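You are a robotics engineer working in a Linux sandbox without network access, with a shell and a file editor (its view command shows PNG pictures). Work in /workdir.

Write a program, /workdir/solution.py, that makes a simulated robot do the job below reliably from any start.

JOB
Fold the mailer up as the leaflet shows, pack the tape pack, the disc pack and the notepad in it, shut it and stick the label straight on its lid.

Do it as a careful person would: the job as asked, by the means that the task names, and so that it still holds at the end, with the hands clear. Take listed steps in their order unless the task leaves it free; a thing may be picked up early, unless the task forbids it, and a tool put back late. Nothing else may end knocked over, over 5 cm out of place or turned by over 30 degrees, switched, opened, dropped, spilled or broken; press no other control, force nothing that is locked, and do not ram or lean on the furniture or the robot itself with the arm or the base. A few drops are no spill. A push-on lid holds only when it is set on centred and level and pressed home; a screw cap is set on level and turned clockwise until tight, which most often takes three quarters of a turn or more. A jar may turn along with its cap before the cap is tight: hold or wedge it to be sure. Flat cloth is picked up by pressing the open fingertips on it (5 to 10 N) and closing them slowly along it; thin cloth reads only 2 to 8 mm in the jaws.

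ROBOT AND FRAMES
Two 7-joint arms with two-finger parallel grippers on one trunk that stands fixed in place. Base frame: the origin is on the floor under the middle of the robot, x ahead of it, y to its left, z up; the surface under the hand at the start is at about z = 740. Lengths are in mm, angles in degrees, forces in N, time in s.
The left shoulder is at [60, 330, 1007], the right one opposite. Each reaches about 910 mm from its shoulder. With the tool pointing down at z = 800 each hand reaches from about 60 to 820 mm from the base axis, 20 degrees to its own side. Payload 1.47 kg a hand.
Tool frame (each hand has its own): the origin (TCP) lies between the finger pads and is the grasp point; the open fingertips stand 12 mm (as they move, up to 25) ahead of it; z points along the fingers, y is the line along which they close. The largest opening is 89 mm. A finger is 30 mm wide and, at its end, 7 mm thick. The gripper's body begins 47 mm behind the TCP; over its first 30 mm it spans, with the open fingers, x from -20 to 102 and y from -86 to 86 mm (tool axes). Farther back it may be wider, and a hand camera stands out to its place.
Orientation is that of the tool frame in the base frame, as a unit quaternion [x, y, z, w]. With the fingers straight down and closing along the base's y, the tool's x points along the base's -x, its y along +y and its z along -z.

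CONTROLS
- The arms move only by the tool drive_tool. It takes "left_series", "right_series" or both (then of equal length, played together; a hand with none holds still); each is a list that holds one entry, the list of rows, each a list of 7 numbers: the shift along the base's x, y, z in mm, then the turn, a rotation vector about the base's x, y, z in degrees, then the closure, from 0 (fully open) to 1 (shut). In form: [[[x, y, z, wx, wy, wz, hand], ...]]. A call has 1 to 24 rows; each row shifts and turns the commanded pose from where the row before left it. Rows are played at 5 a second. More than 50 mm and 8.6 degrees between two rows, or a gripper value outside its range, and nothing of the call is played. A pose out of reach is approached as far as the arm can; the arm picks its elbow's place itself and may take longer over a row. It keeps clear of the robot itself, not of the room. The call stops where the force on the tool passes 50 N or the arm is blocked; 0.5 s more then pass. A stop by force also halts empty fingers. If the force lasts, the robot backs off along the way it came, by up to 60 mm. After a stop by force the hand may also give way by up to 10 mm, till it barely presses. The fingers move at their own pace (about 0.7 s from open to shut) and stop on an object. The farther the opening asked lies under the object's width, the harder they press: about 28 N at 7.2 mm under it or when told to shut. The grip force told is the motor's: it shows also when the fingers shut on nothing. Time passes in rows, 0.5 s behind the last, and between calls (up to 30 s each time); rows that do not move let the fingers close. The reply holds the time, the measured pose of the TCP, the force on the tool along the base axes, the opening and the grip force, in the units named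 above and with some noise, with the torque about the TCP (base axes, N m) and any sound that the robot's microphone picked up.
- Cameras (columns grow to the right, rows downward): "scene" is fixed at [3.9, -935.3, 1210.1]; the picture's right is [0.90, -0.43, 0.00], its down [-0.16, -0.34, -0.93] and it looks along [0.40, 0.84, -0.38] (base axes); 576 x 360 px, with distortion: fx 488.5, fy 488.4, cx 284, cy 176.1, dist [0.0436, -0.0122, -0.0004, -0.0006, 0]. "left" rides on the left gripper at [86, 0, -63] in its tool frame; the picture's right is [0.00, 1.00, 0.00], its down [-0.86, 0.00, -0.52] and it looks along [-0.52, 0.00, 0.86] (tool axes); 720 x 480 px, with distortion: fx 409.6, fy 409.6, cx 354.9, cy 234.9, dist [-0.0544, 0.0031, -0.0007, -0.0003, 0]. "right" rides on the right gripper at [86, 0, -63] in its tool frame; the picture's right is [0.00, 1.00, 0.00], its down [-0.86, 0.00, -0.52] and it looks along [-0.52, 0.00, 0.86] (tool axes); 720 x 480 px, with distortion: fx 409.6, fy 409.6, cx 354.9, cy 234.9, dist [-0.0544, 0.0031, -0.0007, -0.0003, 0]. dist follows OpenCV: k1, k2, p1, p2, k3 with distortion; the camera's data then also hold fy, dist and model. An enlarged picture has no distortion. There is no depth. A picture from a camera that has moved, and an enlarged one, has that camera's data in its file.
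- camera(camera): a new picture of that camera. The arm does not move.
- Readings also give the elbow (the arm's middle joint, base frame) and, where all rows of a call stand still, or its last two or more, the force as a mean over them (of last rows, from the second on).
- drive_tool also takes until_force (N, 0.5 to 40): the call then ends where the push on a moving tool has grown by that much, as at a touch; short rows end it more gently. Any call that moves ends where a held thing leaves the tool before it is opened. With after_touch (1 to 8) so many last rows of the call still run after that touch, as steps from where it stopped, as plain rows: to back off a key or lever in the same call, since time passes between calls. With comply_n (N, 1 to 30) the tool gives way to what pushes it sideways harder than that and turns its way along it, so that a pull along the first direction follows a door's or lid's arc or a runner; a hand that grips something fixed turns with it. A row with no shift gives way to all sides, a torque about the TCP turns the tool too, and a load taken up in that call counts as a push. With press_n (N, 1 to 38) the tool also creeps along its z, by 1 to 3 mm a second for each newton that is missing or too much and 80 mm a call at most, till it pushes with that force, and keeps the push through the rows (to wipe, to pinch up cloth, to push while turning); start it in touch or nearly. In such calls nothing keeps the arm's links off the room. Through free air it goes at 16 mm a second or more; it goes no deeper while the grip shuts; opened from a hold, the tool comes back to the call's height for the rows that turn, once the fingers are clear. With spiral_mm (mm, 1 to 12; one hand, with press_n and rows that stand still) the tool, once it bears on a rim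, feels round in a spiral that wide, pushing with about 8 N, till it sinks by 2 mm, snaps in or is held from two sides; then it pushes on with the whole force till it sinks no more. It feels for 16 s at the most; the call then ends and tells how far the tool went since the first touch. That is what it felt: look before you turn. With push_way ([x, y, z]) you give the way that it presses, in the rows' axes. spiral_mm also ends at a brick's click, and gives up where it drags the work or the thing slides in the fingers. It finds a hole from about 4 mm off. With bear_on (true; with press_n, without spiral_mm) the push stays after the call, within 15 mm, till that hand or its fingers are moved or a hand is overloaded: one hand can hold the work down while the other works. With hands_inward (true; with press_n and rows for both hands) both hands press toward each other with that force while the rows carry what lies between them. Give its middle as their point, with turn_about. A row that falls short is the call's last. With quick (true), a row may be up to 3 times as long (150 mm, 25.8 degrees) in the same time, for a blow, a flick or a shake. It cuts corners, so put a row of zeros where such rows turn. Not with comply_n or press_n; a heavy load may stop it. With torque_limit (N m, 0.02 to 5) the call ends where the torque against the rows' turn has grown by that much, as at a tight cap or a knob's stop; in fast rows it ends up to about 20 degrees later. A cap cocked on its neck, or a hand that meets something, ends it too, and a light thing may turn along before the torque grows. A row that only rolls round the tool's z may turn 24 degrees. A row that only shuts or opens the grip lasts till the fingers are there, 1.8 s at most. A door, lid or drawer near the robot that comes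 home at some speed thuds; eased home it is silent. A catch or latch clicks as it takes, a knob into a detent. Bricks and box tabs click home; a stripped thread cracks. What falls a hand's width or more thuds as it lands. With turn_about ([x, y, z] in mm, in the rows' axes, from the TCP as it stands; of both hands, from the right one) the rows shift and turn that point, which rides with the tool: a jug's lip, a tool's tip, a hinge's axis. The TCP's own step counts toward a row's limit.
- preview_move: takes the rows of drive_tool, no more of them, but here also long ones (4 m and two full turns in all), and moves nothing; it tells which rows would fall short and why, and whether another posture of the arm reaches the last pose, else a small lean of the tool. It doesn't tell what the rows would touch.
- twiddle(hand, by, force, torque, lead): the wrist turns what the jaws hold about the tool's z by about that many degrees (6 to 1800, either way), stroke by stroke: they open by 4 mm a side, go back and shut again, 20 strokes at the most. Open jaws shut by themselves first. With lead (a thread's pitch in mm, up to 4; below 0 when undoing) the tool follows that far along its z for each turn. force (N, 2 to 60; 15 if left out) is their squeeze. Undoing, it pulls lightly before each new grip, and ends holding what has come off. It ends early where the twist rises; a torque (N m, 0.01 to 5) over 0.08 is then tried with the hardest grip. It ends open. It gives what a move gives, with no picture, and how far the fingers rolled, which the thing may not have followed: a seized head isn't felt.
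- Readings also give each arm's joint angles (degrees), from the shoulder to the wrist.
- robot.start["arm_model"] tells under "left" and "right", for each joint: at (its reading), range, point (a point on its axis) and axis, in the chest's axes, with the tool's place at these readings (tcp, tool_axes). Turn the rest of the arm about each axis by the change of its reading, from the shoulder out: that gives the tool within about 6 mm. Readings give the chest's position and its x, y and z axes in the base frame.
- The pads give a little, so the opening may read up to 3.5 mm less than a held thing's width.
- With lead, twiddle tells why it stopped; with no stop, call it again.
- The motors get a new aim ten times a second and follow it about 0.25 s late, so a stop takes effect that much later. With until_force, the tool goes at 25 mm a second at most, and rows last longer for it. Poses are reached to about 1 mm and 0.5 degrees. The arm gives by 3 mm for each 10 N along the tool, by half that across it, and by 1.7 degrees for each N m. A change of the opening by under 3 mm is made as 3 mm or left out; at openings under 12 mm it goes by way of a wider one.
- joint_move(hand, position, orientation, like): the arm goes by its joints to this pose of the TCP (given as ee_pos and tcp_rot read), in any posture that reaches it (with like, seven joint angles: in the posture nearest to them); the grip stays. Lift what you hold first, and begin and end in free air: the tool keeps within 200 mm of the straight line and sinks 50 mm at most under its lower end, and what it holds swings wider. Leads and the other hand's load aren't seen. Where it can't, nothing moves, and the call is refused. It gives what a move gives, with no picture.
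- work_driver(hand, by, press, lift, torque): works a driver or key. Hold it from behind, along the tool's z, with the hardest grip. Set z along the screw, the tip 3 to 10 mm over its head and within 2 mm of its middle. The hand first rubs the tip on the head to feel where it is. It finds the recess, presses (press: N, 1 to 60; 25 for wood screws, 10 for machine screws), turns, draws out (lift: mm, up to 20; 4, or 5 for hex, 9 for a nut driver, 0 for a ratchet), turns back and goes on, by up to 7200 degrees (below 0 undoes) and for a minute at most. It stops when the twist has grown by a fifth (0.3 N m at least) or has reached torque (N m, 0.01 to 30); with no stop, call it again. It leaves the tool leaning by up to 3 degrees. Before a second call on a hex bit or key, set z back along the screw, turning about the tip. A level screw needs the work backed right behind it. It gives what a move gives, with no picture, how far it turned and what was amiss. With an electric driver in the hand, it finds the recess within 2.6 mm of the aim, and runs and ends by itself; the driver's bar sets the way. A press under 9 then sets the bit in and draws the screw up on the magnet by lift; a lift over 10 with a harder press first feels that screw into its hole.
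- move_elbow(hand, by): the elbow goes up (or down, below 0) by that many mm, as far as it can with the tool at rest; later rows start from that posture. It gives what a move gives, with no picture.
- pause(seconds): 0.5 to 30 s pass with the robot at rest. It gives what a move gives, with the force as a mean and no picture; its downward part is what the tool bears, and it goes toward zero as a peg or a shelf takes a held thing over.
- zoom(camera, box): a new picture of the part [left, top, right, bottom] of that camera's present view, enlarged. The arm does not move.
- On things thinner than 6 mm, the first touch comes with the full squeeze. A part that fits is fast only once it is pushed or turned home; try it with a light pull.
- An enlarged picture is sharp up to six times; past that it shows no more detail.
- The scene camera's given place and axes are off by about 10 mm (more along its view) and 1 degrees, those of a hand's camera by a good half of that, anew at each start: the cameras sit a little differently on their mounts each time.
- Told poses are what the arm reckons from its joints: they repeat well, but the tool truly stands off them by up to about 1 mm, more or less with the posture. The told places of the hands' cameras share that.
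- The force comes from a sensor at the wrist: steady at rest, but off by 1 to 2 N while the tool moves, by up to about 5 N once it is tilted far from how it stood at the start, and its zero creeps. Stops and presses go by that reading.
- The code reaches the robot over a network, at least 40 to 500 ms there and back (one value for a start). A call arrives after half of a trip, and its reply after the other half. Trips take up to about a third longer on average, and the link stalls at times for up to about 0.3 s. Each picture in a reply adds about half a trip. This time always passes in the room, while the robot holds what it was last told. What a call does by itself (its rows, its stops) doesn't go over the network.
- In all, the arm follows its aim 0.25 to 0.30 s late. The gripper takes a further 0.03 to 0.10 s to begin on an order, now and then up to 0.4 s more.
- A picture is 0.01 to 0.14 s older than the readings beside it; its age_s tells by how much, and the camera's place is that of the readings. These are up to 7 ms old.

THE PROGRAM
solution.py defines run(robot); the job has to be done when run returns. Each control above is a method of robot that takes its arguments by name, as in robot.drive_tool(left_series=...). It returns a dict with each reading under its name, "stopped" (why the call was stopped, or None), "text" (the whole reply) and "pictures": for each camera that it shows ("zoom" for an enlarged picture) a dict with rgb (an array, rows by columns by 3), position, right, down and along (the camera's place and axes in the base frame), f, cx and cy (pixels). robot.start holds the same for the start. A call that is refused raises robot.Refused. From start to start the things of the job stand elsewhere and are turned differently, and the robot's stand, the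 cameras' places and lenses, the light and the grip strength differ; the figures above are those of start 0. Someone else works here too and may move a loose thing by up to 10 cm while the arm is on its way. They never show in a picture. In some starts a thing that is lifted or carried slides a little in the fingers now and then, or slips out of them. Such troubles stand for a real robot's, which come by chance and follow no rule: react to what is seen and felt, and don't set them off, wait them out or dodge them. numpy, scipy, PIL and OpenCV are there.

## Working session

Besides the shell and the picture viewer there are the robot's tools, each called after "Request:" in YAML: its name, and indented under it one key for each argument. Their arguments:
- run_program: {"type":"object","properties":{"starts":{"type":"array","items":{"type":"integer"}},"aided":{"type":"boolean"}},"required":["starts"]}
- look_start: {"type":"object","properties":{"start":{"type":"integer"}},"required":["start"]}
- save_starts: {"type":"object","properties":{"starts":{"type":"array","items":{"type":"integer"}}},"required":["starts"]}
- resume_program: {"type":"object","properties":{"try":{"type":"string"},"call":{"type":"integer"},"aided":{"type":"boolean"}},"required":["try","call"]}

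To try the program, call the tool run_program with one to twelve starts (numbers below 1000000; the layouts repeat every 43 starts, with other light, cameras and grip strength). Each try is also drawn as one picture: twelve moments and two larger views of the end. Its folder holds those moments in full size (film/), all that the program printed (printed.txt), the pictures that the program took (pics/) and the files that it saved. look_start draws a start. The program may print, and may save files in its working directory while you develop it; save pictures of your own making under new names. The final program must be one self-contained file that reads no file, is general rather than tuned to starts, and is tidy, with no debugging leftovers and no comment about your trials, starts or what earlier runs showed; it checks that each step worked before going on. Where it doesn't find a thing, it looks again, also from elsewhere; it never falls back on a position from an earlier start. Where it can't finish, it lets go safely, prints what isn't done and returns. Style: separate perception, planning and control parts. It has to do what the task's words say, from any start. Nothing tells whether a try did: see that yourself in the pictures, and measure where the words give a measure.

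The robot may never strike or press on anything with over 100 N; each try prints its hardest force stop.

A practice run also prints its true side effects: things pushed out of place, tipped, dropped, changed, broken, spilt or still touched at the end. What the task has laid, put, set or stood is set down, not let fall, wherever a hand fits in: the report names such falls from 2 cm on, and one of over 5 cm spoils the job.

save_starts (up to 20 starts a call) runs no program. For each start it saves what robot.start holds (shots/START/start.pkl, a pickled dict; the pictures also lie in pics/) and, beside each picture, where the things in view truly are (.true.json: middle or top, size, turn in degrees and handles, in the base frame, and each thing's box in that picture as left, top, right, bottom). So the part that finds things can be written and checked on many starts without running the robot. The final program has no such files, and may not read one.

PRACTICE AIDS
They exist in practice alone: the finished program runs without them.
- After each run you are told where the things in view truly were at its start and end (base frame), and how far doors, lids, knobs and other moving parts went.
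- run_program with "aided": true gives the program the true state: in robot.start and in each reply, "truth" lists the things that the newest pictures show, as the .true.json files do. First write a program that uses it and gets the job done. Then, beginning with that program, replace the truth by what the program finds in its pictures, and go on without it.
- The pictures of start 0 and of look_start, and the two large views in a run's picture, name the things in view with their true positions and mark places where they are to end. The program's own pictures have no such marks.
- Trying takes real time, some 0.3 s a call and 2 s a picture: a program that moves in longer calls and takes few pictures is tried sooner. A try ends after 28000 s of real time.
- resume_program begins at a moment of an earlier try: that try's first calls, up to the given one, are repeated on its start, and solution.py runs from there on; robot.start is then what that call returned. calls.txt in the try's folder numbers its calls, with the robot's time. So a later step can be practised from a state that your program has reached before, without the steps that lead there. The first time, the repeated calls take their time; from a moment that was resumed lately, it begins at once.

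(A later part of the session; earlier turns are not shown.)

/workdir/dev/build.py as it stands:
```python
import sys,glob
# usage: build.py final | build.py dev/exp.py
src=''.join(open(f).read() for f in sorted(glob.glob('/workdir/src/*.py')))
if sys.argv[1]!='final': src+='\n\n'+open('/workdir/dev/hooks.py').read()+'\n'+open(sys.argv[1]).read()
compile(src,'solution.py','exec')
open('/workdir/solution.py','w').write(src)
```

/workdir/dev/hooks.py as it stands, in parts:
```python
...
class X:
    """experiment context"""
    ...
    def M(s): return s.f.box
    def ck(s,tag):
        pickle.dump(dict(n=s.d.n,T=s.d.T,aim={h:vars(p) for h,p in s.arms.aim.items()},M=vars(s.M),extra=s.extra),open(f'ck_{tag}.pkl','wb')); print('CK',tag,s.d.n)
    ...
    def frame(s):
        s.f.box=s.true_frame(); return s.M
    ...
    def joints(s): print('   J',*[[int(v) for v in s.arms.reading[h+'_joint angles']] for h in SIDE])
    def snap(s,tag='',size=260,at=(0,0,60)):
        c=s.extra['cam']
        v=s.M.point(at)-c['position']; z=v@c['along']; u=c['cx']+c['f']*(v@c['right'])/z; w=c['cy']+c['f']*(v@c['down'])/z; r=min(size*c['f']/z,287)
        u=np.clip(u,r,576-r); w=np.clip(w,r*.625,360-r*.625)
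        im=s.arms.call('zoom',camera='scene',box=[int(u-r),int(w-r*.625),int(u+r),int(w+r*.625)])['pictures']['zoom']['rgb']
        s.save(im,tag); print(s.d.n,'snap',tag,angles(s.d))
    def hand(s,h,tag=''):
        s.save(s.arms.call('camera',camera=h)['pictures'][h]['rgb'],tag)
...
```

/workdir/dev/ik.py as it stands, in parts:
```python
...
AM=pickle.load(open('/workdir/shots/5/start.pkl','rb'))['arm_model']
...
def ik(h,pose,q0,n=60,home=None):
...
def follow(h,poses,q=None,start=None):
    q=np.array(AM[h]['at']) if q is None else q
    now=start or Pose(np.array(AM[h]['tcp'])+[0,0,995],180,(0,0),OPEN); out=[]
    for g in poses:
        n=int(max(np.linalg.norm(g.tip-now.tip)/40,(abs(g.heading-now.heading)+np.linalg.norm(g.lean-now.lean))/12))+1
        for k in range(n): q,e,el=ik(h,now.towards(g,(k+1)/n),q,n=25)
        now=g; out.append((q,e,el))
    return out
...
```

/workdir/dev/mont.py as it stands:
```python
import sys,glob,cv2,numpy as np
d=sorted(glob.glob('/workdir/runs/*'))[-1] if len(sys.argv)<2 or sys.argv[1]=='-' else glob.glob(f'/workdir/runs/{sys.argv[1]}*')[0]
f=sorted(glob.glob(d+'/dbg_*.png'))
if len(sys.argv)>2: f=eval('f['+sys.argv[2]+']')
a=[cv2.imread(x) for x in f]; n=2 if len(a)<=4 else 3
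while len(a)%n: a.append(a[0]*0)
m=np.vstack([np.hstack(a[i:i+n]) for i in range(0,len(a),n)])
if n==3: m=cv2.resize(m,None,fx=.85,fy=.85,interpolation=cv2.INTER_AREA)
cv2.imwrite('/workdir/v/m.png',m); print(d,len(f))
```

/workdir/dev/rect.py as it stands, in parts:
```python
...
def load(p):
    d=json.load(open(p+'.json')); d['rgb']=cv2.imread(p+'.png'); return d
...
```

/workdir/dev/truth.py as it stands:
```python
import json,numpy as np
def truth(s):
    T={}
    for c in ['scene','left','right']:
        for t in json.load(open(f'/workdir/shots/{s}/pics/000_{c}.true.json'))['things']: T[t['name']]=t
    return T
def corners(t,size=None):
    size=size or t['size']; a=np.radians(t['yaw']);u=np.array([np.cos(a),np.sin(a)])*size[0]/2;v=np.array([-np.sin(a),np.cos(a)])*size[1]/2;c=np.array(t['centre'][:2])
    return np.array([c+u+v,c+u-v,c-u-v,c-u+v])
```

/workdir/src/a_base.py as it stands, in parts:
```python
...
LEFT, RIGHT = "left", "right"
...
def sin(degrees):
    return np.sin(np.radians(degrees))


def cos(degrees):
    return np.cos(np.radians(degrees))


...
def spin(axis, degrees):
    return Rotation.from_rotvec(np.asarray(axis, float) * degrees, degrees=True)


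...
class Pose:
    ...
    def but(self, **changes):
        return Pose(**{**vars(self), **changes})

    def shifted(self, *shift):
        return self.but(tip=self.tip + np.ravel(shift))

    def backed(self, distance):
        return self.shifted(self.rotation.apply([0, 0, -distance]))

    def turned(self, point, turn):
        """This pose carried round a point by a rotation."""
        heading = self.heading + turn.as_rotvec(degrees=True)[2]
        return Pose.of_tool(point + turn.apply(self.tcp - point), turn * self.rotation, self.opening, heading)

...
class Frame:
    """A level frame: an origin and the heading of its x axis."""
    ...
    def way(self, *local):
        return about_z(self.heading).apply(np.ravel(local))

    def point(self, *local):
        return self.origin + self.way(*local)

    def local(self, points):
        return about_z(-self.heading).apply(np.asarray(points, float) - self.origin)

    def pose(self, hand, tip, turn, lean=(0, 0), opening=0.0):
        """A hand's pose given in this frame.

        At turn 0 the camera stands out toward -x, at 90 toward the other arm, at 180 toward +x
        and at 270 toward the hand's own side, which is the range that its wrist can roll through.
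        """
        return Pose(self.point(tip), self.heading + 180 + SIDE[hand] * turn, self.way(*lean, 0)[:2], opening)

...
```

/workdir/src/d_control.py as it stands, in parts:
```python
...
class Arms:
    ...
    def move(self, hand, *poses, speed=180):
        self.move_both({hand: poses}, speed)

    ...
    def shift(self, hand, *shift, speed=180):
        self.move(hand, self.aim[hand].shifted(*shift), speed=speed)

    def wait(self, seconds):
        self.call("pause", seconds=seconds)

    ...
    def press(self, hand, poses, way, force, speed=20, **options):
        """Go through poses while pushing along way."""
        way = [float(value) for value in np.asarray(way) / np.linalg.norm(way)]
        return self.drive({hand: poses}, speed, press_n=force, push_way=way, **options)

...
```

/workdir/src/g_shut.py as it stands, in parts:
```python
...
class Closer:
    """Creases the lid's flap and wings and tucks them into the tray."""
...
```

Request:
resume_program:
  try: "runs/037_start5"
  call: 210
  aided: true

```text
start 5: the program ran to its end; ended at 475 s after 17 calls; force stops 0; side effects: none; picture: runs/040_start5/film.png
truly, at the start (base frame, mm): mailer middle [486.0, -121.0, 741.0], turned -93.0 degrees; tape pack middle [420.0, 291.0, 756.0], turned -91.0 degrees; mailer inside top [490.0, -121.0, 743.0], turned -93.0 degrees; disc pack middle [520.0, 284.0, 756.0], turned -98.0 degrees; notepad middle [620.0, 277.0, 756.0], turned -89.0 degrees; label middle [393.0, -451.0, 815.0], turned -116.0 degrees; mailer right front ear middle [382.0, -243.0, 741.0], turned to -0.0 degrees (shut 90.0, open 0.0); mailer front wall middle [388.0, -115.0, 741.0], turned to 0.0 degrees (shut 90.0, open 0.0); mailer right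 outer wall middle [477.0, -261.0, 741.0], turned to 0.0 degrees (shut 90.0, open 0.0); mailer right wall top middle [475.0, -300.0, 741.0], turned to 0.0 degrees (shut 90.0, open 0.0); mailer right inner wall middle [473.0, -340.0, 741.0], turned to 0.0 degrees (shut 90.0, open 0.0); mailer right back ear middle [575.0, -254.0, 741.0], turned to 0.0 degrees (shut 90.0, open 0.0); mailer back wall middle [584.0, -127.0, 741.0], turned to -0.0 degrees (shut 90.0, open 0.0); mailer left front ear middle [397.0, 12.0, 741.0], turned to -0.0 degrees (shut 90.0, open 0.0); goods board middle [520.0, 284.0, 744.0], turned -94.0 degrees; mailer left inner wall middle [498.0, 98.0, 741.0], turned to 0.0 degrees (shut 90.0, open 0.0)
truly, at the end (base frame, mm): mailer middle [454.0, -61.0, 741.0], turned -91.0 degrees; label middle [393.0, -451.0, 815.0], turned -116.0 degrees; mailer lid middle [456.0, -61.0, 829.0], turned to 74.7 degrees (shut 90.0, open 0.0); mailer tuck flap middle [397.0, -60.0, 811.0], turned to 101.6 degrees (shut 90.0, open 0.0); mailer front wall middle [392.0, -60.0, 778.0], turned to 89.5 degrees (shut 90.0, open 0.0); mailer left wall top middle [456.0, 40.0, 814.0], turned to 91.1 degrees (shut 90.0, open 0.0); mailer left lid wing middle [451.0, 32.0, 803.0], turned to 88.9 degrees (shut 90.0, open 0.0); mailer right wall top middle [452.0, -161.0, 814.0], turned to 91.4 degrees (shut 90.0, open 0.0); mailer right lid wing middle [448.0, -153.0, 803.0], turned to 88.9 degrees (shut 90.0, open 0.0); mailer back wall middle [515.0, -62.0, 778.0], turned to 91.0 degrees (shut 90.0, open 0.0); mailer left inner wall middle [456.0, 36.0, 778.0], turned to 88.3 degrees (shut 90.0, open 0.0); mailer left front ear middle [422.0, 40.0, 777.0], turned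 to 89.6 degrees (shut 90.0, open 0.0); mailer left outer wall middle [456.0, 43.0, 778.0], turned to 89.6 degrees (shut 90.0, open 0.0); mailer right outer wall middle [452.0, -164.0, 778.0], turned to 89.6 degrees (shut 90.0, open 0.0); goods board middle [520.0, 284.0, 744.0], turned -94.0 degrees; label feeder middle [426.0, -467.0, 777.0], turned -116.0 degrees
truly, parts that move: mailer right front ear turns from 90 (shut) to 0 (open) degrees: -0 at the start, -0 to -0 on the way, -0 at the end; mailer front wall turns from 90 (shut) to 0 (open) degrees: 0 at the start, 0 to 89.5 on the way, 89.5 at the end; mailer right outer wall turns from 90 (shut) to 0 (open) degrees: 0 at the start, 0 to 89.6 on the way, 89.6 at the end; mailer right wall top turns from 90 (shut) to 0 (open) degrees: 0 at the start, 0 to 91.4 on the way, 91.4 at the end; mailer right inner wall turns from 90 (shut) to 0 (open) degrees: 0 at the start, 0 to 0 on the way, 0 at the end; mailer right back ear turns from 90 (shut) to 0 (open) degrees: 0 at the start, 0 to 0 on the way, 0 at the end; mailer back wall turns from 90 (shut) to 0 (open) degrees: -0 at the start, -0 to 91.1 on the way, 91 at the end; mailer left front ear turns from 90 (shut) to 0 (open) degrees: -0 at the start, -0 to 89.6 on the way, 89.6 at the end
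211 run R(69,0,264)F(0,-1,1)w62 B=89 F=90 lBE=90 lFE=90 lIW=88 lLW?85 lOW?90 lWT=91 rBE?90 rFE?90 rIW?88 rLW=86 rOW=90 rWT=91 T=51 M(0,0,1) 0 t0
212 run R(37,1,163)F(-1,-1,5)w63 Lid=7 T=108 
213 snap fold B=90 F=90 lBE=90 lFE?90 lIW=88 lLW=85 lOW=90 lWT=91 Lid=7 rBE?90 rFE?90 rIW?88 rLW=86 rOW=90 rWT=91 T=108
214 run R(26,1,147)F(-1,-1,4)w58 B=91 Lid=10 T=119 
215 run R(10,1,135)F(1,0,5)w59 Lid=19 T=122 M(-3,-1,1) 0 t0
216 run R(-4,0,119)F(2,1,4)w60 lLW=87 Lid=32 T=124 M(-5,-1,1) 0 t0
217 run R(-12,1,105)F(2,1,4)w60 Lid=45 rLW=88 
218 run R(-15,1,95)F(1,1,5)w60 Lid=53 
219 snap lower B=91 F=90 lBE?90 lFE=90 lIW=88 lLW=88 lOW=90 lWT=91 Lid=53 rBE?90 rFE?90 rIW?88 rLW=88 rOW=90 rWT=91 T=125
CK lower 219
220 run R(-23,1,94)F(-1,0,8)w66 lLW=89 Lid=59 T=113 M(-6,-1,1) 0 t0
221 run R(-27,1,90)F(0,-1,7)w70 Lid=69 T=104 
222 run R(-27,1,82)F(0,-2,12)w73 Lid=76 T=106 
223 snap lay B=91 F=90 lBE=90 lFE=90 lIW=88 lLW?89 lOW=90 lWT=91 Lid=76 rBE?90 rFE?90 rIW?88 rLW=89 rOW=90 rWT=91 T=106
CK lay 223
   >> 224 stopped in row 4 (right hand): the held thing left the tool; the commanded pose is now the measured one
224 run R(-30,1,97)F(0,0,1)w68 T=102 
225 run R(-30,0,137)F(0,0,1)w68  
226 snap free B=91 F=90 lBE=90 lFE=90 lIW=88 lLW?89 lOW=90 lWT=91 Lid=75 rBE?90 rFE?90 rIW?88 rLW=89 rOW=90 rWT=91 T=102
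227 run
```

```bash
cd /workdir; python3 dev/mont.py
```

```text
/workdir/runs/040_start5 4
```

View /workdir/v/m.png

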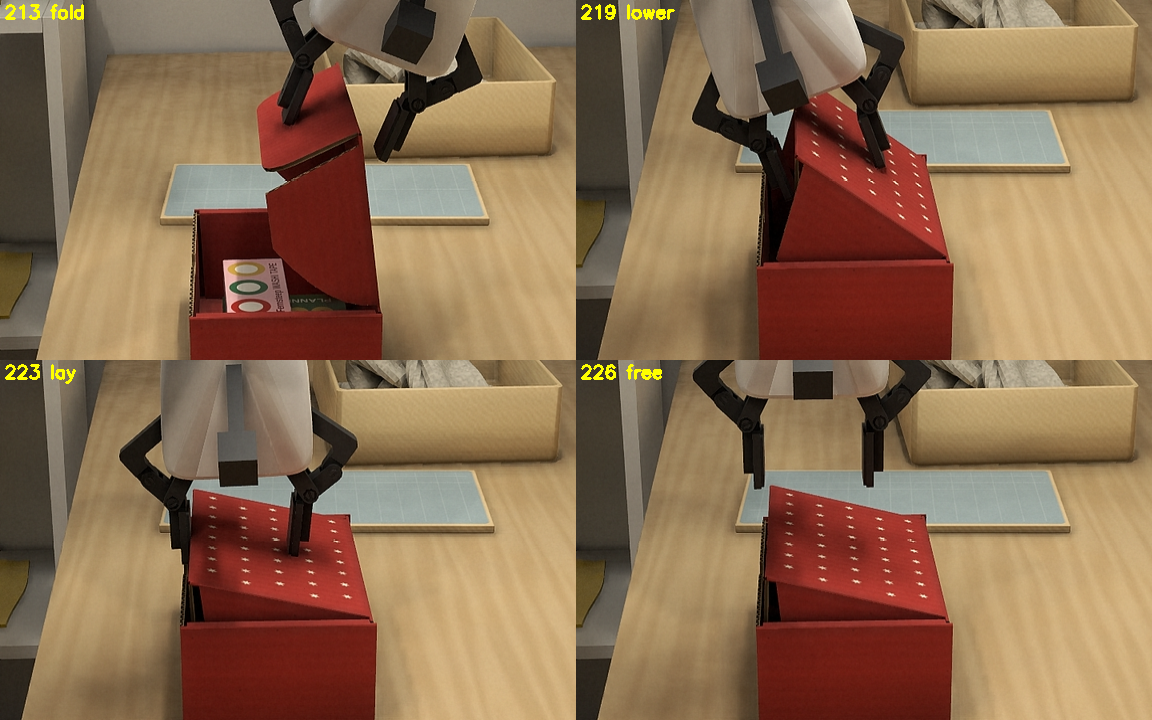

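```bash
cd /workdir
cat > dev/exp.py <<'E'
def run(robot):
    x=X(robot,('040','lay')); a=x.arms; M=x.M; c=Closer(a,M)
    a.move(RIGHT,a.aim[RIGHT].shifted(0,0,50).but(opening=80),speed=60); M=x.frame()
    a.move(RIGHT,M.pose(RIGHT,(-40,0,120),180,opening=70))
    for z in (100,90,84,80): a.move(RIGHT,M.pose(RIGHT,(-40,0,z),180,opening=70),speed=30)
    a.press(RIGHT,[a.aim[RIGHT]]*8,(0,0,-1),8); print(x.d.T['mailer lid'],x.d.T['mailer tuck flap'])
    a.press(RIGHT,[a.aim[RIGHT]]*8,(0,0,-1),16); print(x.d.T['mailer lid'],x.d.T['mailer tuck flap'])
    x.snap('press',at=(0,0,60),size=160)
    a.shift(RIGHT,0,0,40,speed=30); print(x.d.T['mailer lid']); a.wait(8);  print(x.d.T['mailer lid']); x.snap('free',at=(0,0,60),size=160)
    t=x.d.T['label']; print(t); L=Frame(t['centre'],t['yaw']+90); x.ck('shut')
    a.move(RIGHT,M.pose(RIGHT,(-40,-150,220),180,opening=70))
    a.move(RIGHT,L.pose(RIGHT,(-110,0,60),180,(0,0),70)); x.hand(RIGHT,'label')
    a.move(RIGHT,L.pose(RIGHT,(-90,0,0),180,(-60,0),70)); x.hand(RIGHT,'label'); x.joints()
    x.snap('label',at=M.local(t['centre']),size=110)
E
python3 dev/build.py dev/exp.py
```

```text
(no output)
```

Request:
resume_program:
  try: "runs/040_start5"
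  call: 223
  aided: true

```text
start 5: the program ran to its end; ended at 499 s after 19 calls; force stops 0; side effects: none; picture: runs/041_start5/film.png
truly, at the start (base frame, mm): mailer middle [486.0, -121.0, 741.0], turned -93.0 degrees; tape pack middle [420.0, 291.0, 756.0], turned -91.0 degrees; mailer inside top [490.0, -121.0, 743.0], turned -93.0 degrees; disc pack middle [520.0, 284.0, 756.0], turned -98.0 degrees; notepad middle [620.0, 277.0, 756.0], turned -89.0 degrees; label middle [393.0, -451.0, 815.0], turned -116.0 degrees; mailer right front ear middle [382.0, -243.0, 741.0], turned to -0.0 degrees (shut 90.0, open 0.0); mailer front wall middle [388.0, -115.0, 741.0], turned to 0.0 degrees (shut 90.0, open 0.0); mailer right outer wall middle [477.0, -261.0, 741.0], turned to 0.0 degrees (shut 90.0, open 0.0); mailer right wall top middle [475.0, -300.0, 741.0], turned to 0.0 degrees (shut 90.0, open 0.0); mailer right inner wall middle [473.0, -340.0, 741.0], turned to 0.0 degrees (shut 90.0, open 0.0); mailer right back ear middle [575.0, -254.0, 741.0], turned to 0.0 degrees (shut 90.0, open 0.0); mailer back wall middle [584.0, -127.0, 741.0], turned to -0.0 degrees (shut 90.0, open 0.0); mailer left front ear middle [397.0, 12.0, 741.0], turned to -0.0 degrees (shut 90.0, open 0.0); goods board middle [520.0, 284.0, 744.0], turned -94.0 degrees; mailer left inner wall middle [498.0, 98.0, 741.0], turned to 0.0 degrees (shut 90.0, open 0.0)
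truly, at the end (base frame, mm): label middle [393.0, -451.0, 815.0], turned -116.0 degrees; label feeder middle [426.0, -467.0, 777.0], turned -116.0 degrees; mailer left wall top middle [456.0, 39.0, 814.0], turned to 91.1 degrees (shut 90.0, open 0.0); goods board middle [520.0, 284.0, 744.0], turned -94.0 degrees; mailer right wall top middle [453.0, -162.0, 814.0], turned to 91.4 degrees (shut 90.0, open 0.0); mailer right outer wall middle [453.0, -165.0, 778.0], turned to 89.6 degrees (shut 90.0, open 0.0); mailer left inner wall middle [456.0, 35.0, 778.0], turned to 88.3 degrees (shut 90.0, open 0.0); mailer lid middle [455.0, -62.0, 812.0], turned to 91.5 degrees (shut 90.0, open 0.0); mailer front wall middle [393.0, -61.0, 778.0], turned to 89.3 degrees (shut 90.0, open 0.0)
truly, parts that move: mailer right front ear turns from 90 (shut) to 0 (open) degrees: -0 at the start, -0 to -0 on the way, -0 at the end; mailer front wall turns from 90 (shut) to 0 (open) degrees: 0 at the start, 0 to 89.5 on the way, 89.3 at the end; mailer right outer wall turns from 90 (shut) to 0 (open) degrees: 0 at the start, 0 to 89.6 on the way, 89.6 at the end; mailer right wall top turns from 90 (shut) to 0 (open) degrees: 0 at the start, 0 to 91.4 on the way, 91.4 at the end; mailer right inner wall turns from 90 (shut) to 0 (open) degrees: 0 at the start, 0 to 0 on the way, 0 at the end; mailer right back ear turns from 90 (shut) to 0 (open) degrees: 0 at the start, 0 to 0 on the way, 0 at the end; mailer back wall turns from 90 (shut) to 0 (open) degrees: -0 at the start, -0 to 91.1 on the way, 90.7 at the end; mailer left front ear turns from 90 (shut) to 0 (open) degrees: -0 at the start, -0 to 89.6 on the way, 89.5 at the end
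=101 
225 run R(-40,-1,120)F(0,0,1)w71  M(0,0,1) 0 t0
226 run R(-40,0,101)F(1,-1,2)w71  
227 run R(-40,-1,90)F(0,0,2)w71 Lid=82 T=97 
228 run R(-40,1,84)F(0,0,3)w71 Lid=85 T=95 
229 run R(-41,1,80)F(0,0,2)w71 Lid=87 T=93 
230 run R(-38,0,72)F(0,-1,7)w70 Lid=91 T=88 M(0,-1,1) 0 t0
{'name': 'mailer lid', 'centre': [455.0, -62.0, 812.0], 'moves': 'turns', 'axis': [-0.02, -1.0, 0.0], 'pivot': [515.0, -63.0, 814.0], 'now': 91.4, 'shut_open': [90.0, 0.0]} {'name': 'mailer tuck flap', 'centre': [396.0, -61.0, 777.0], 'handles': [[396.0, -61.0, 752.0]], 'moves': 'turns', 'axis': [-0.02, -1.0, 0.0], 'pivot': [395.0, -61.0, 810.0], 'now': 88.2, 'shut_open': [90.0, 0.0]}
231 run R(-38,1,70)F(-4,-2,16)w73  
{'name': 'mailer lid', 'centre': [455.0, -62.0, 812.0], 'moves': 'turns', 'axis': [-0.02, -1.0, 0.0], 'pivot': [515.0, -63.0, 814.0], 'now': 91.5, 'shut_open': [90.0, 0.0]} {'name': 'mailer tuck flap', 'centre': [396.0, -61.0, 777.0], 'handles': [[396.0, -61.0, 752.0]], 'moves': 'turns', 'axis': [-0.02, -1.0, 0.0], 'pivot': [396.0, -61.0, 810.0], 'now': 88.1, 'shut_open': [90.0, 0.0]}
232 snap press B=91 F=89 lBE=90 lFE=90 lIW=88 lLW?89 lOW=90 lWT=91 Lid=92 rBE?90 rFE?90 rIW?88 rLW=89 rOW=90 rWT=91 T=88
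   >> 233 stopped in row 4 (right hand): the held thing left the tool; the commanded pose is now the measured one
233 run R(-39,-1,84)F(0,0,1)w70  M(1,-1,1) 0 t0
234 run R(-39,1,110)F(0,0,1)w69  
{'name': 'mailer lid', 'centre': [455.0, -62.0, 812.0], 'moves': 'turns', 'axis': [-0.02, -1.0, 0.0], 'pivot': [515.0, -63.0, 814.0], 'now': 91.5, 'shut_open': [90.0, 0.0]}
235 run   
{'name': 'mailer lid', 'centre': [455.0, -62.0, 812.0], 'moves': 'turns', 'axis': [-0.02, -1.0, 0.0], 'pivot': [515.0, -63.0, 814.0], 'now': 91.5, 'shut_open': [90.0, 0.0]}
236 snap free B=91 F=89 lBE=90 lFE=90 lIW=88 lLW?89 lOW=90 lWT=91 Lid=92 rBE?90 rFE?90 rIW?88 rLW=89 rOW=90 rWT=91 T=88
{'name': 'label', 'centre': [393.0, -451.0, 815.0], 'size': [100.0, 92.0, 0.0], 'yaw': -116.0, 'tilt': 0, 'foot_top_z': [814.0, 816.0]}
CK shut 236
237 run R(-40,-151,221)F(0,0,1)w69  
238 run R(-154,-344,135)F(0,1,1)w69  
   >> 240 right hand out of reach, approached as far as the arm can: row 4 (row 4: joint 4 at its end (1 is at the shoulder); short by 8.0 mm and 7.0 degrees)
240 run R(-146,-347,112)F(0,2,1)w69  
   J [46, -26, -27, 132, -12, 71, -95] [30, -98, -57, 180, -76, 86, 56]
242 snap label B=91 F=89 lBE?90 lFE=90 lIW=88 lLW?89 lOW?90 lWT?91 Lid?92 rBE?90 rFE?90 rIW?88 rLW=89 rOW=90 rWT=91 T=88
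```

```bash
cd /workdir; python3 dev/mont.py
```

```text
/workdir/runs/041_start5 5
```

View /workdir/v/m.png

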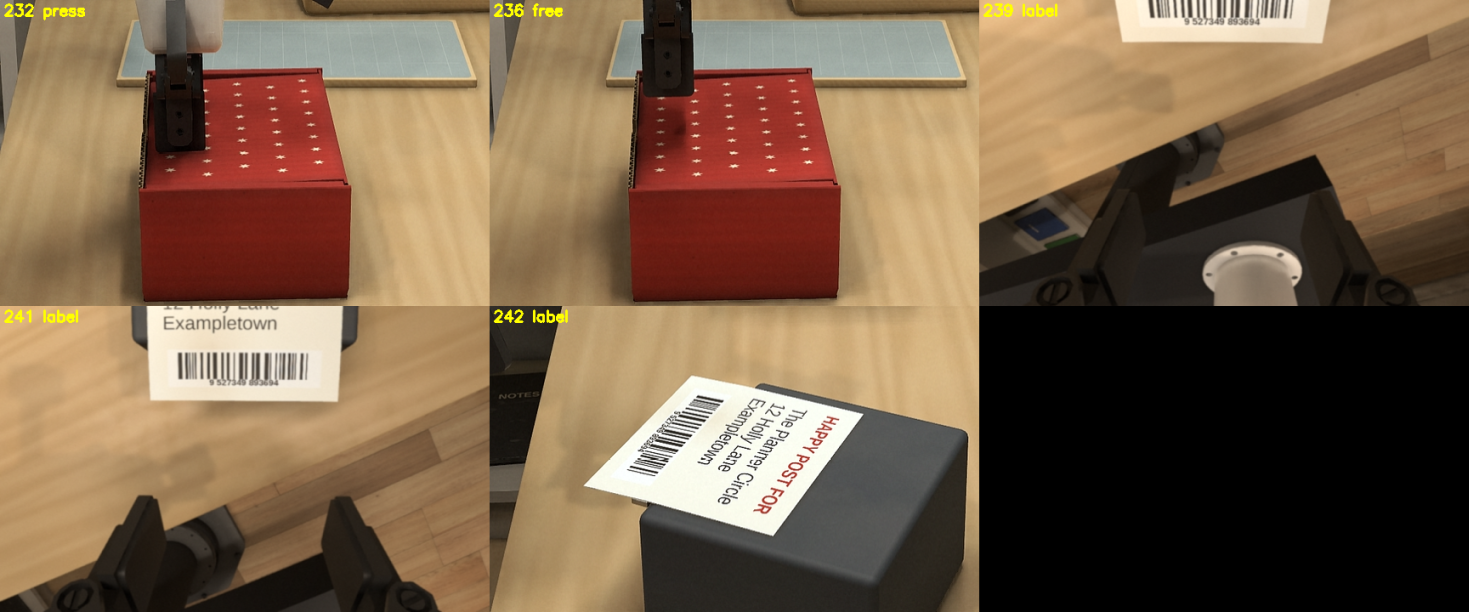

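```bash
cd /workdir; ls runs/041_start5/film; python3 -c "
import cv2
im=cv2.imread('runs/041_start5/film.png'); print(im.shape)
cv2.imwrite('v/a.png',im[-int(im.shape[0]*.42):])"; grep -l goal shots/5/pics/* start0/pics/* ; python3 -c "
import json; d=json.load(open('shots/5/pics/000_scene.true.json')); print([k for k in d]); print({k:v for k,v in d.items() if k!='things'})"; ls pics | head
```

```text
00_448s.png
01_448s.png
02_472s.png
03_472s.png
04_472s.png
05_472s.png
06_499s.png
07_499s.png
08_499s.png
09_499s.png
10_499s.png
11_499s.png
(1000, 1280, 3)
['time_s', 'things']
{'time_s': 0.0}
```

View /workdir/v/a.png

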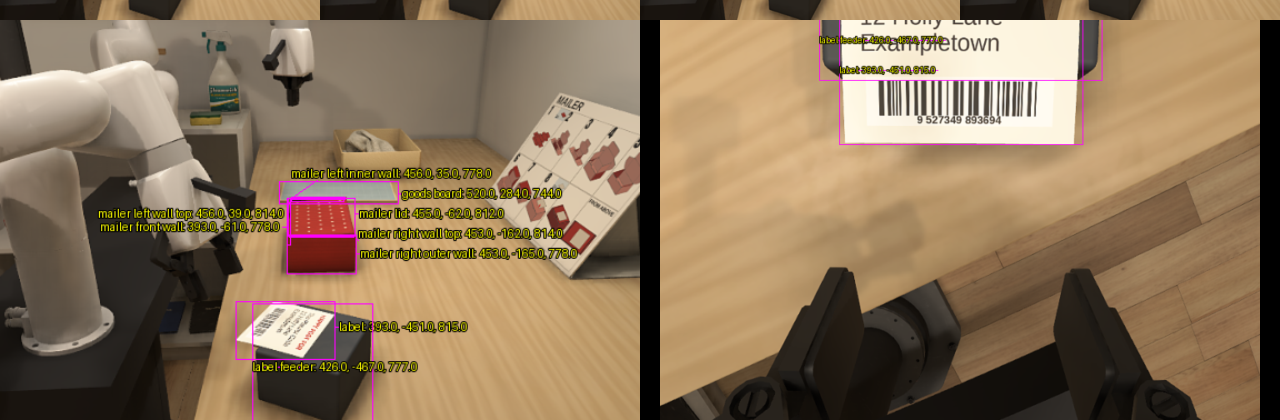

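```bash
cd /workdir; ls v | head -50; ls runs/004_start0/pics runs/005*/pics 2>/dev/null | grep png | head -40; ls runs | head -8
```

```text
a.png
grip.png
lay.png
leaf.png
m.png
m0.png
m12.png
m24.png
m36.png
rect.png
000_left.png
000_right.png
000_scene.png
004_right.png
005_zoom.png
006_zoom.png
007_zoom.png
008_zoom.png
010_right.png
011_zoom.png
012_zoom.png
013_zoom.png
014_zoom.png
015_zoom.png
000_left.png
000_right.png
000_scene.png
007_right.png
008_zoom.png
010_right.png
011_zoom.png
014_right.png
015_zoom.png
019_right.png
020_zoom.png
022_right.png
023_zoom.png
026_right.png
027_zoom.png
004_start0
005_start0
006_start5
007_start5
008_start5
009_start5
010_start5
011_start5
```

View /workdir/v/leaf.png

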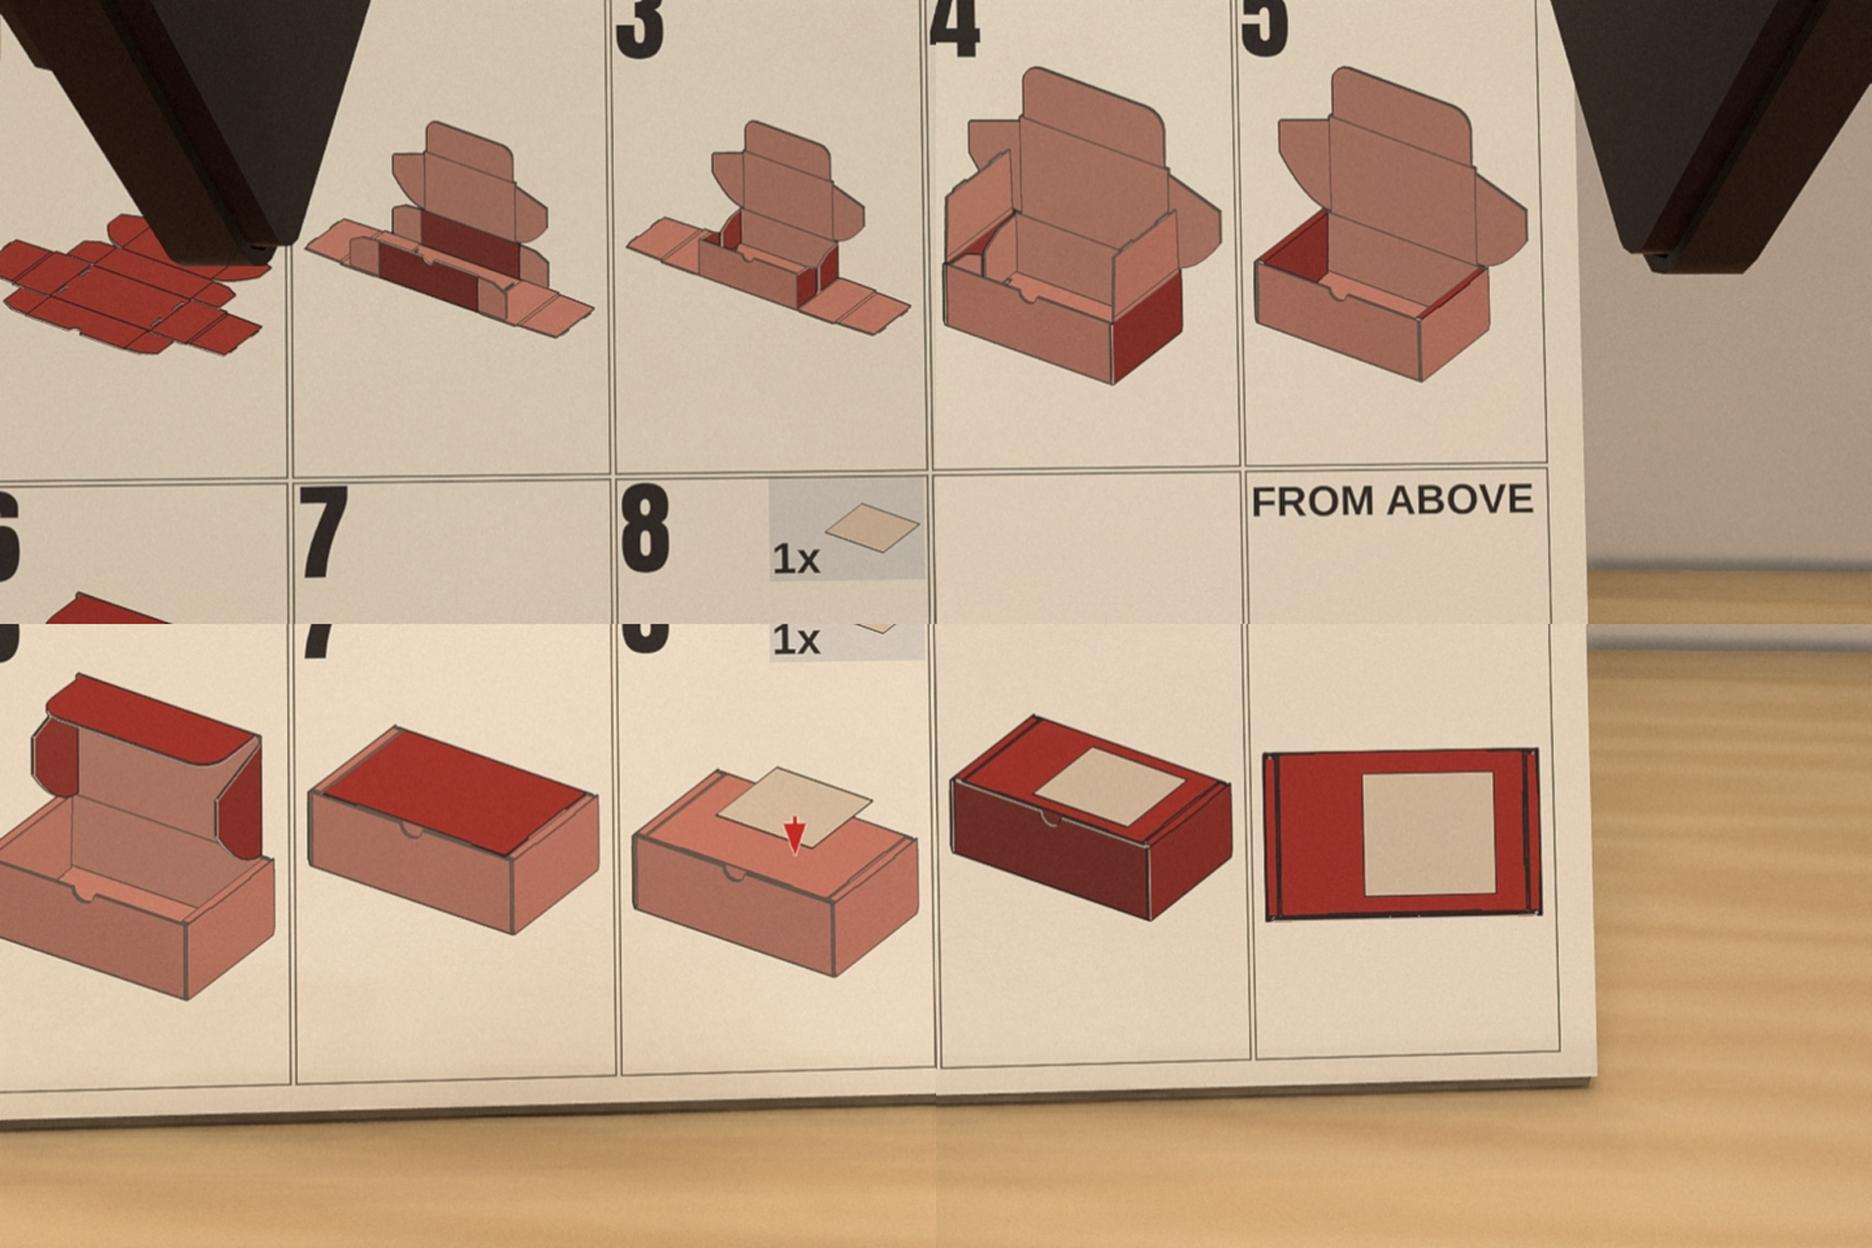

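```bash
cd /workdir; cat > dev/t1.py <<'E'
exec(open('/workdir/dev/ik.py').read())
from truth import truth
def grip(F,psi,tilt,flip,tip):
    # wrist lies toward -x at psi 0, toward -y at psi 90
    w=np.array([-cos(psi),-sin(psi)])*(90-tilt)
    return F.pose(RIGHT,tip,(90-psi)+(180 if flip else 0),w,14)
Ls=[]
for s in range(43):
    T=truth(s)
    if 'label' in T: Ls.append((s,T['label']['centre'],T['label']['yaw']+90))
A=np.array([[c[0],c[1],h] for s,c,h in Ls]); print(len(Ls),A.min(0),A.max(0))
M=Frame((460,-80,816),0)
for psi in (0,45,65,90):
  for flip in (0,1):
    bad=[];Q=[]
    for s,c,h in Ls[::2]:
        F=Frame(c,h); g=grip(F,psi,12,flip,(-38,-35*(psi>0),0))
        r=follow(RIGHT,[g.but(lean=(0,0)).shifted(0,0,150),g.backed(40),g]); Q.append(r[-1][0])
        if max(r[1][1],r[2][1])>2: bad.append(s)
    g=grip(M,psi,15,flip,(-38,-35*(psi>0),10)); r=follow(RIGHT,[g.but(lean=(0,0)).shifted(0,0,150),g])
    print(psi,flip,'bad',bad,np.min(Q,0),np.max(Q,0),'| box',int(r[-1][1]),r[-1][0],r[-1][2])
print(AM['right']['range'])
E
python3 dev/t1.py
```

```text
43 [ 258. -569.  -37.] [ 539. -344.   32.]
0 0 bad [0, 6, 16, 24, 28, 34, 38] [-175. -116. -173.  147. -175.  -95. -175.] [175.  90. 122. 181. 175. 175. 145.] | box 0 [  63.   11.    1.  156. -113.   70.   77.] [ 110. -233. 1284.]
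0 1 bad [0, 2, 6, 12, 14, 24, 28, 34, 38] [-175. -110. -175.  150. -175.  -95.  -98.] [175. 118. 175. 181. 145. 178. 175.] | box 0 [-31. -83. 120. 162.  28. -14. 175.] [-170. -141. 1017.]
45 0 bad [30, 32] [ -78. -116. -143.   99.  -68.  -41. -175.] [175. 116.  48. 177.  79. 118.  60.] | box 0 [  -2.   49.   11.  163.  -35.  -95. -115.] [ 315. -329. 1160.]
45 1 bad [36] [ -73. -109. -138.  101.  -60.  -10.  -74.] [175.  87.  49. 173. 141. 118. 175.] | box 0 [ 136.  -65. -139.  167.  -36.  -74.   31.] [ 288. -502. 1093.]
65 0 bad [4, 10, 18, 20, 22, 26, 30, 32, 40] [ -38. -116. -143.   78.  -65.   34. -175.] [  83.  -91.  -75.  171.  -38.  127. -171.] | box 0 [  93.  -81. -125.  164.  -43.  -14. -165.] [ 118. -621. 1023.]
65 1 bad [] [ -37.  -85. -140.   82.  -55.   26.  -81.] [ 83.  60. -36. 172.  71. 126.   0.] | box 0 [  89.  -86. -112.  167.    8.  -13.  -26.] [ 104. -624. 1010.]
90 0 bad [0, 2, 4, 6, 8, 10, 18, 20, 22, 24, 26, 30, 32, 34, 40, 42] [  -3. -116. -121.   52.  -66.   58. -175.] [ 119. -103.  -35.  153.  -38.  161. -174.] | box 0 [  90.  -92. -112.  146.  -32.   32. -175.] [ 107. -622.  976.]
90 1 bad [4, 22, 30] [ -42. -104. -147.   -3.  -17.   42.  -85.] [131. 107.  16. 157.  60. 163. -29.] | box 0 [ 115.  -39. -119.  143.   60.   48.  -61.] [ 188. -497. 1217.]
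[[-175.0, 175.0], [-116.0, 118.0], [-175.0, 175.0], [-3.0, 181.0], [-175.0, 175.0], [-95.0, 178.0], [-175.0, 175.0]]
```

```bash
cd /workdir; cat > dev/exp.py <<'E'
def grip(F,psi,tilt,tip,w):
    return F.pose(RIGHT,tip,270-psi,np.array([-cos(psi),-sin(psi)])*(90-tilt),w)
def run(robot):
    x=X(robot,('041','shut')); a=x.arms; M=x.M
    t=x.d.T['label']; L=Frame(t['centre'],t['yaw']+90); x.f.box=L
    a.move(RIGHT,M.pose(RIGHT,(-40,-150,220),180,opening=20))
    g=grip(L,70,10,(-42,-35,0),18)
    a.move(RIGHT,g.backed(40).but(lean=(0,0)).shifted(0,0,120),g.backed(40).shifted(0,0,60),g.backed(40)); x.joints(); x.hand(RIGHT,'ready')
    a.move(RIGHT,g,speed=40); x.snap('in',at=(-20,0,0),size=90); x.ck('in')
    a.move(RIGHT,g.but(opening=0),g.but(opening=0),g.but(opening=0),speed=40); x.ck('grip')
    for k,d in enumerate(((0,0,10),(0,0,15),(0,0,25),(0,0,40))):
        a.shift(RIGHT,L.way(*d),speed=30); x.snap('up%d'%k,at=(-20,0,20),size=110); print(x.d.T['label'])
    x.ck('up')
E
python3 dev/build.py dev/exp.py
```

```text
(no output)
```

Request:
resume_program:
  try: "runs/041_start5"
  call: 236
  aided: true

```text
start 5: the program ran to its end; ended at 508 s after 14 calls; force stops 0; side effects: parcel label is still touched; picture: runs/042_start5/film.png
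truly, at the start (base frame, mm): mailer middle [486.0, -121.0, 741.0], turned -93.0 degrees; tape pack middle [420.0, 291.0, 756.0], turned -91.0 degrees; mailer inside top [490.0, -121.0, 743.0], turned -93.0 degrees; disc pack middle [520.0, 284.0, 756.0], turned -98.0 degrees; notepad middle [620.0, 277.0, 756.0], turned -89.0 degrees; label middle [393.0, -451.0, 815.0], turned -116.0 degrees; mailer right front ear middle [382.0, -243.0, 741.0], turned to -0.0 degrees (shut 90.0, open 0.0); mailer front wall middle [388.0, -115.0, 741.0], turned to 0.0 degrees (shut 90.0, open 0.0); mailer right outer wall middle [477.0, -261.0, 741.0], turned to 0.0 degrees (shut 90.0, open 0.0); mailer right wall top middle [475.0, -300.0, 741.0], turned to 0.0 degrees (shut 90.0, open 0.0); mailer right inner wall middle [473.0, -340.0, 741.0], turned to 0.0 degrees (shut 90.0, open 0.0); mailer right back ear middle [575.0, -254.0, 741.0], turned to 0.0 degrees (shut 90.0, open 0.0); mailer back wall middle [584.0, -127.0, 741.0], turned to -0.0 degrees (shut 90.0, open 0.0); mailer left front ear middle [397.0, 12.0, 741.0], turned to -0.0 degrees (shut 90.0, open 0.0); goods board middle [520.0, 284.0, 744.0], turned -94.0 degrees; mailer left inner wall middle [498.0, 98.0, 741.0], turned to 0.0 degrees (shut 90.0, open 0.0)
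truly, at the end (base frame, mm): mailer middle [455.0, -62.0, 741.0], turned -91.0 degrees; label middle [387.0, -452.0, 882.0], turned -112.0 degrees; label feeder middle [426.0, -467.0, 777.0], turned -116.0 degrees; mailer left wall top middle [456.0, 39.0, 814.0], turned to 91.1 degrees (shut 90.0, open 0.0); goods board middle [520.0, 284.0, 744.0], turned -94.0 degrees; mailer left inner wall middle [456.0, 35.0, 778.0], turned to 88.3 degrees (shut 90.0, open 0.0); mailer right wall top middle [453.0, -162.0, 814.0], turned to 91.4 degrees (shut 90.0, open 0.0); mailer lid middle [455.0, -62.0, 812.0], turned to 91.5 degrees (shut 90.0, open 0.0); mailer right outer wall middle [453.0, -165.0, 778.0], turned to 89.6 degrees (shut 90.0, open 0.0); mailer front wall middle [393.0, -61.0, 778.0], turned to 89.3 degrees (shut 90.0, open 0.0)
truly, parts that move: mailer right front ear turns from 90 (shut) to 0 (open) degrees: -0 at the start, -0 to -0 on the way, -0 at the end; mailer front wall turns from 90 (shut) to 0 (open) degrees: 0 at the start, 0 to 89.5 on the way, 89.3 at the end; mailer right outer wall turns from 90 (shut) to 0 (open) degrees: 0 at the start, 0 to 89.6 on the way, 89.6 at the end; mailer right wall top turns from 90 (shut) to 0 (open) degrees: 0 at the start, 0 to 91.4 on the way, 91.4 at the end; mailer right inner wall turns from 90 (shut) to 0 (open) degrees: 0 at the start, 0 to 0 on the way, 0 at the end; mailer right back ear turns from 90 (shut) to 0 (open) degrees: 0 at the start, 0 to 0 on the way, 0 at the end; mailer back wall turns from 90 (shut) to 0 (open) degrees: -0 at the start, -0 to 91 on the way, 90.7 at the end; mailer left front ear turns from 90 (shut) to 0 (open) degrees: -0 at the start, -0 to 89.5 on the way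, 89.5 at the end
237 run R(-88,224,146)F(0,0,1)w20 B=91 F=89 lBE?90 lFE=90 lIW=88 lLW?89 lOW=90 lWT=91 Lid=92 rBE?90 rFE?90 rIW?88 rLW=89 rOW=90 rWT=91 T=88 M(-115,377,-74) 25 t0
238 run R(-56,-71,6)F(-1,6,3)w20  
   J [46, -26, -27, 132, -12, 71, -95] [40, -42, -124, 144, 31, 65, -56]
240 run R(-42,-35,-1)F(-1,6,2)w20  
241 snap in B?91 F=89 lBE?90 lFE?90 lIW=88 lLW?89 lOW?90 lWT=91 Lid=92 rBE?90 rFE?90 rIW?88 rLW=89 rOW=90 rWT=91 T=88
CK in 241
242 run R(-42,-35,2)F(-3,3,9)w2  
CK grip 242
243 run R(-42,-34,9)F(0,6,2)w0  
244 snap up0 B?91 F=89 lBE?90 lFE?90 lIW=88 lLW?89 lOW?90 lWT=91 Lid=92 rBE?90 rFE?90 rIW?88 rLW=89 rOW=90 rWT=91 T=88
{'name': 'label', 'centre': [393.0, -451.0, 821.0], 'size': [100.0, 92.0, 0.0], 'yaw': -116.0, 'tilt': 7, 'foot_top_z': [814.0, 827.0]}
245 run R(-42,-35,25)F(-1,6,2)w0  
246 snap up1 B?91 F=89 lBE?90 lFE?90 lIW=88 lLW?89 lOW?90 lWT=91 Lid=92 rBE?90 rFE?90 rIW?88 rLW=89 rOW=90 rWT=91 T=88
{'name': 'label', 'centre': [392.0, -452.0, 829.0], 'size': [100.0, 92.0, 0.0], 'yaw': -116.0, 'tilt': 16, 'foot_top_z': [815.0, 842.0]}
247 run R(-42,-34,49)F(-1,6,2)w0  
248 snap up2 B?91 F=89 lBE?90 lFE?90 lIW=88 lLW?89 lOW?90 lWT=91 Lid=92 rBE?90 rFE?90 rIW?88 rLW=89 rOW=90 rWT=91 T=88
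{'name': 'label', 'centre': [387.0, -452.0, 842.0], 'size': [100.0, 92.0, 0.0], 'yaw': -113.0, 'tilt': 29, 'foot_top_z': [815.0, 870.0]}
249 run R(-42,-35,89)F(-1,6,2)w0  
250 snap up3 B?91 F=89 lBE?90 lFE?90 lIW=88 lLW?89 lOW?90 lWT=91 Lid=92 rBE?90 rFE?90 rIW?88 rLW=89 rOW=90 rWT=91 T=88
{'name': 'label', 'centre': [387.0, -452.0, 882.0], 'size': [100.0, 92.0, 0.0], 'yaw': -112.0, 'tilt': 30, 'foot_top_z': [853.0, 910.0]}
CK up 250
```

```bash
cd /workdir; python3 dev/mont.py
```

```text
/workdir/runs/042_start5 6
```

View /workdir/v/m.png

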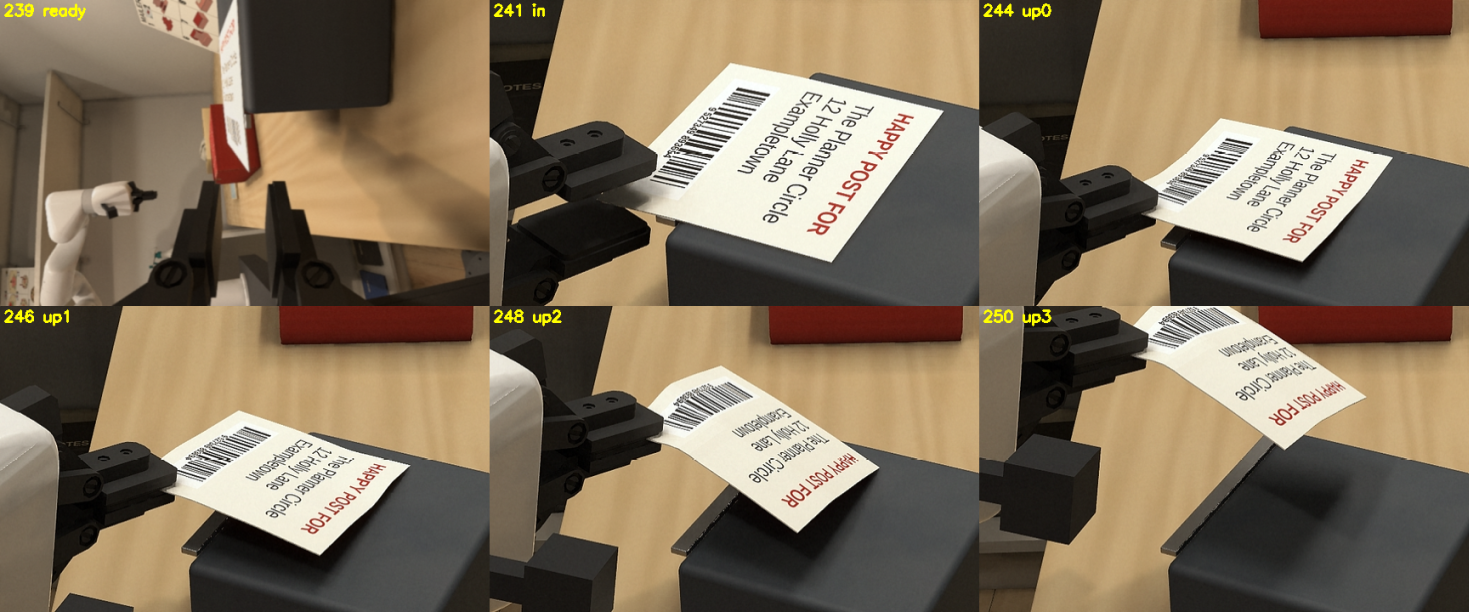

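```bash
cd /workdir
cat > dev/exp.py <<'E'
def grip(F,psi,tilt,tip,w):
    p=F.pose(RIGHT,tip,270-psi,np.array([-cos(psi),-sin(psi)])*90,w)
    return p.turned(p.tip,spin(F.way(0,1,0),tilt))
def run(robot):
    x=X(robot,('041','shut')); a=x.arms; M=x.frame()
    t=x.d.T['label']; L=Frame(t['centre'],t['yaw']+90); x.f.box=L
    def lab(F): 
        t=x.d.T['label']; print('   label',F.local(t['centre']),t['yaw']+90-F.heading,t['tilt'],np.array(t['foot_top_z'])-F.origin[2])
    a.move(RIGHT,M.pose(RIGHT,(-40,-150,220),180,opening=20))
    g=grip(L,55,6,(-45,0,0),18)
    out=g.shifted(L.way(-30,-15,0))
    a.move(RIGHT,out.but(lean=(0,0)).shifted(0,0,120),out.shifted(0,0,60),out); x.joints()
    a.move(RIGHT,g,speed=40); x.snap('in',at=(-20,0,0),size=90)
    a.move(RIGHT,*[g.but(opening=0)]*3,speed=40); x.ck('grip')
    g=g.but(opening=0)
    for z in (20,40,60,80,100):
        a.move(RIGHT,g.shifted(L.way(min(z,70)**2/200,0,z)),speed=30); lab(L)
    x.snap('up',at=(-20,0,60),size=110)
    G=Frame(M.point(0,-20,74),M.heading); x.f.box=G
    h=grip(G,55,6,(-45,0,0),0)
    a.move(RIGHT,h.shifted(G.way(20,0,100)),speed=100); x.joints(); lab(G); x.snap('hover',at=(0,0,40),size=130); x.ck('hover')
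E
python3 dev/build.py dev/exp.py
```

```text
(no output)
```

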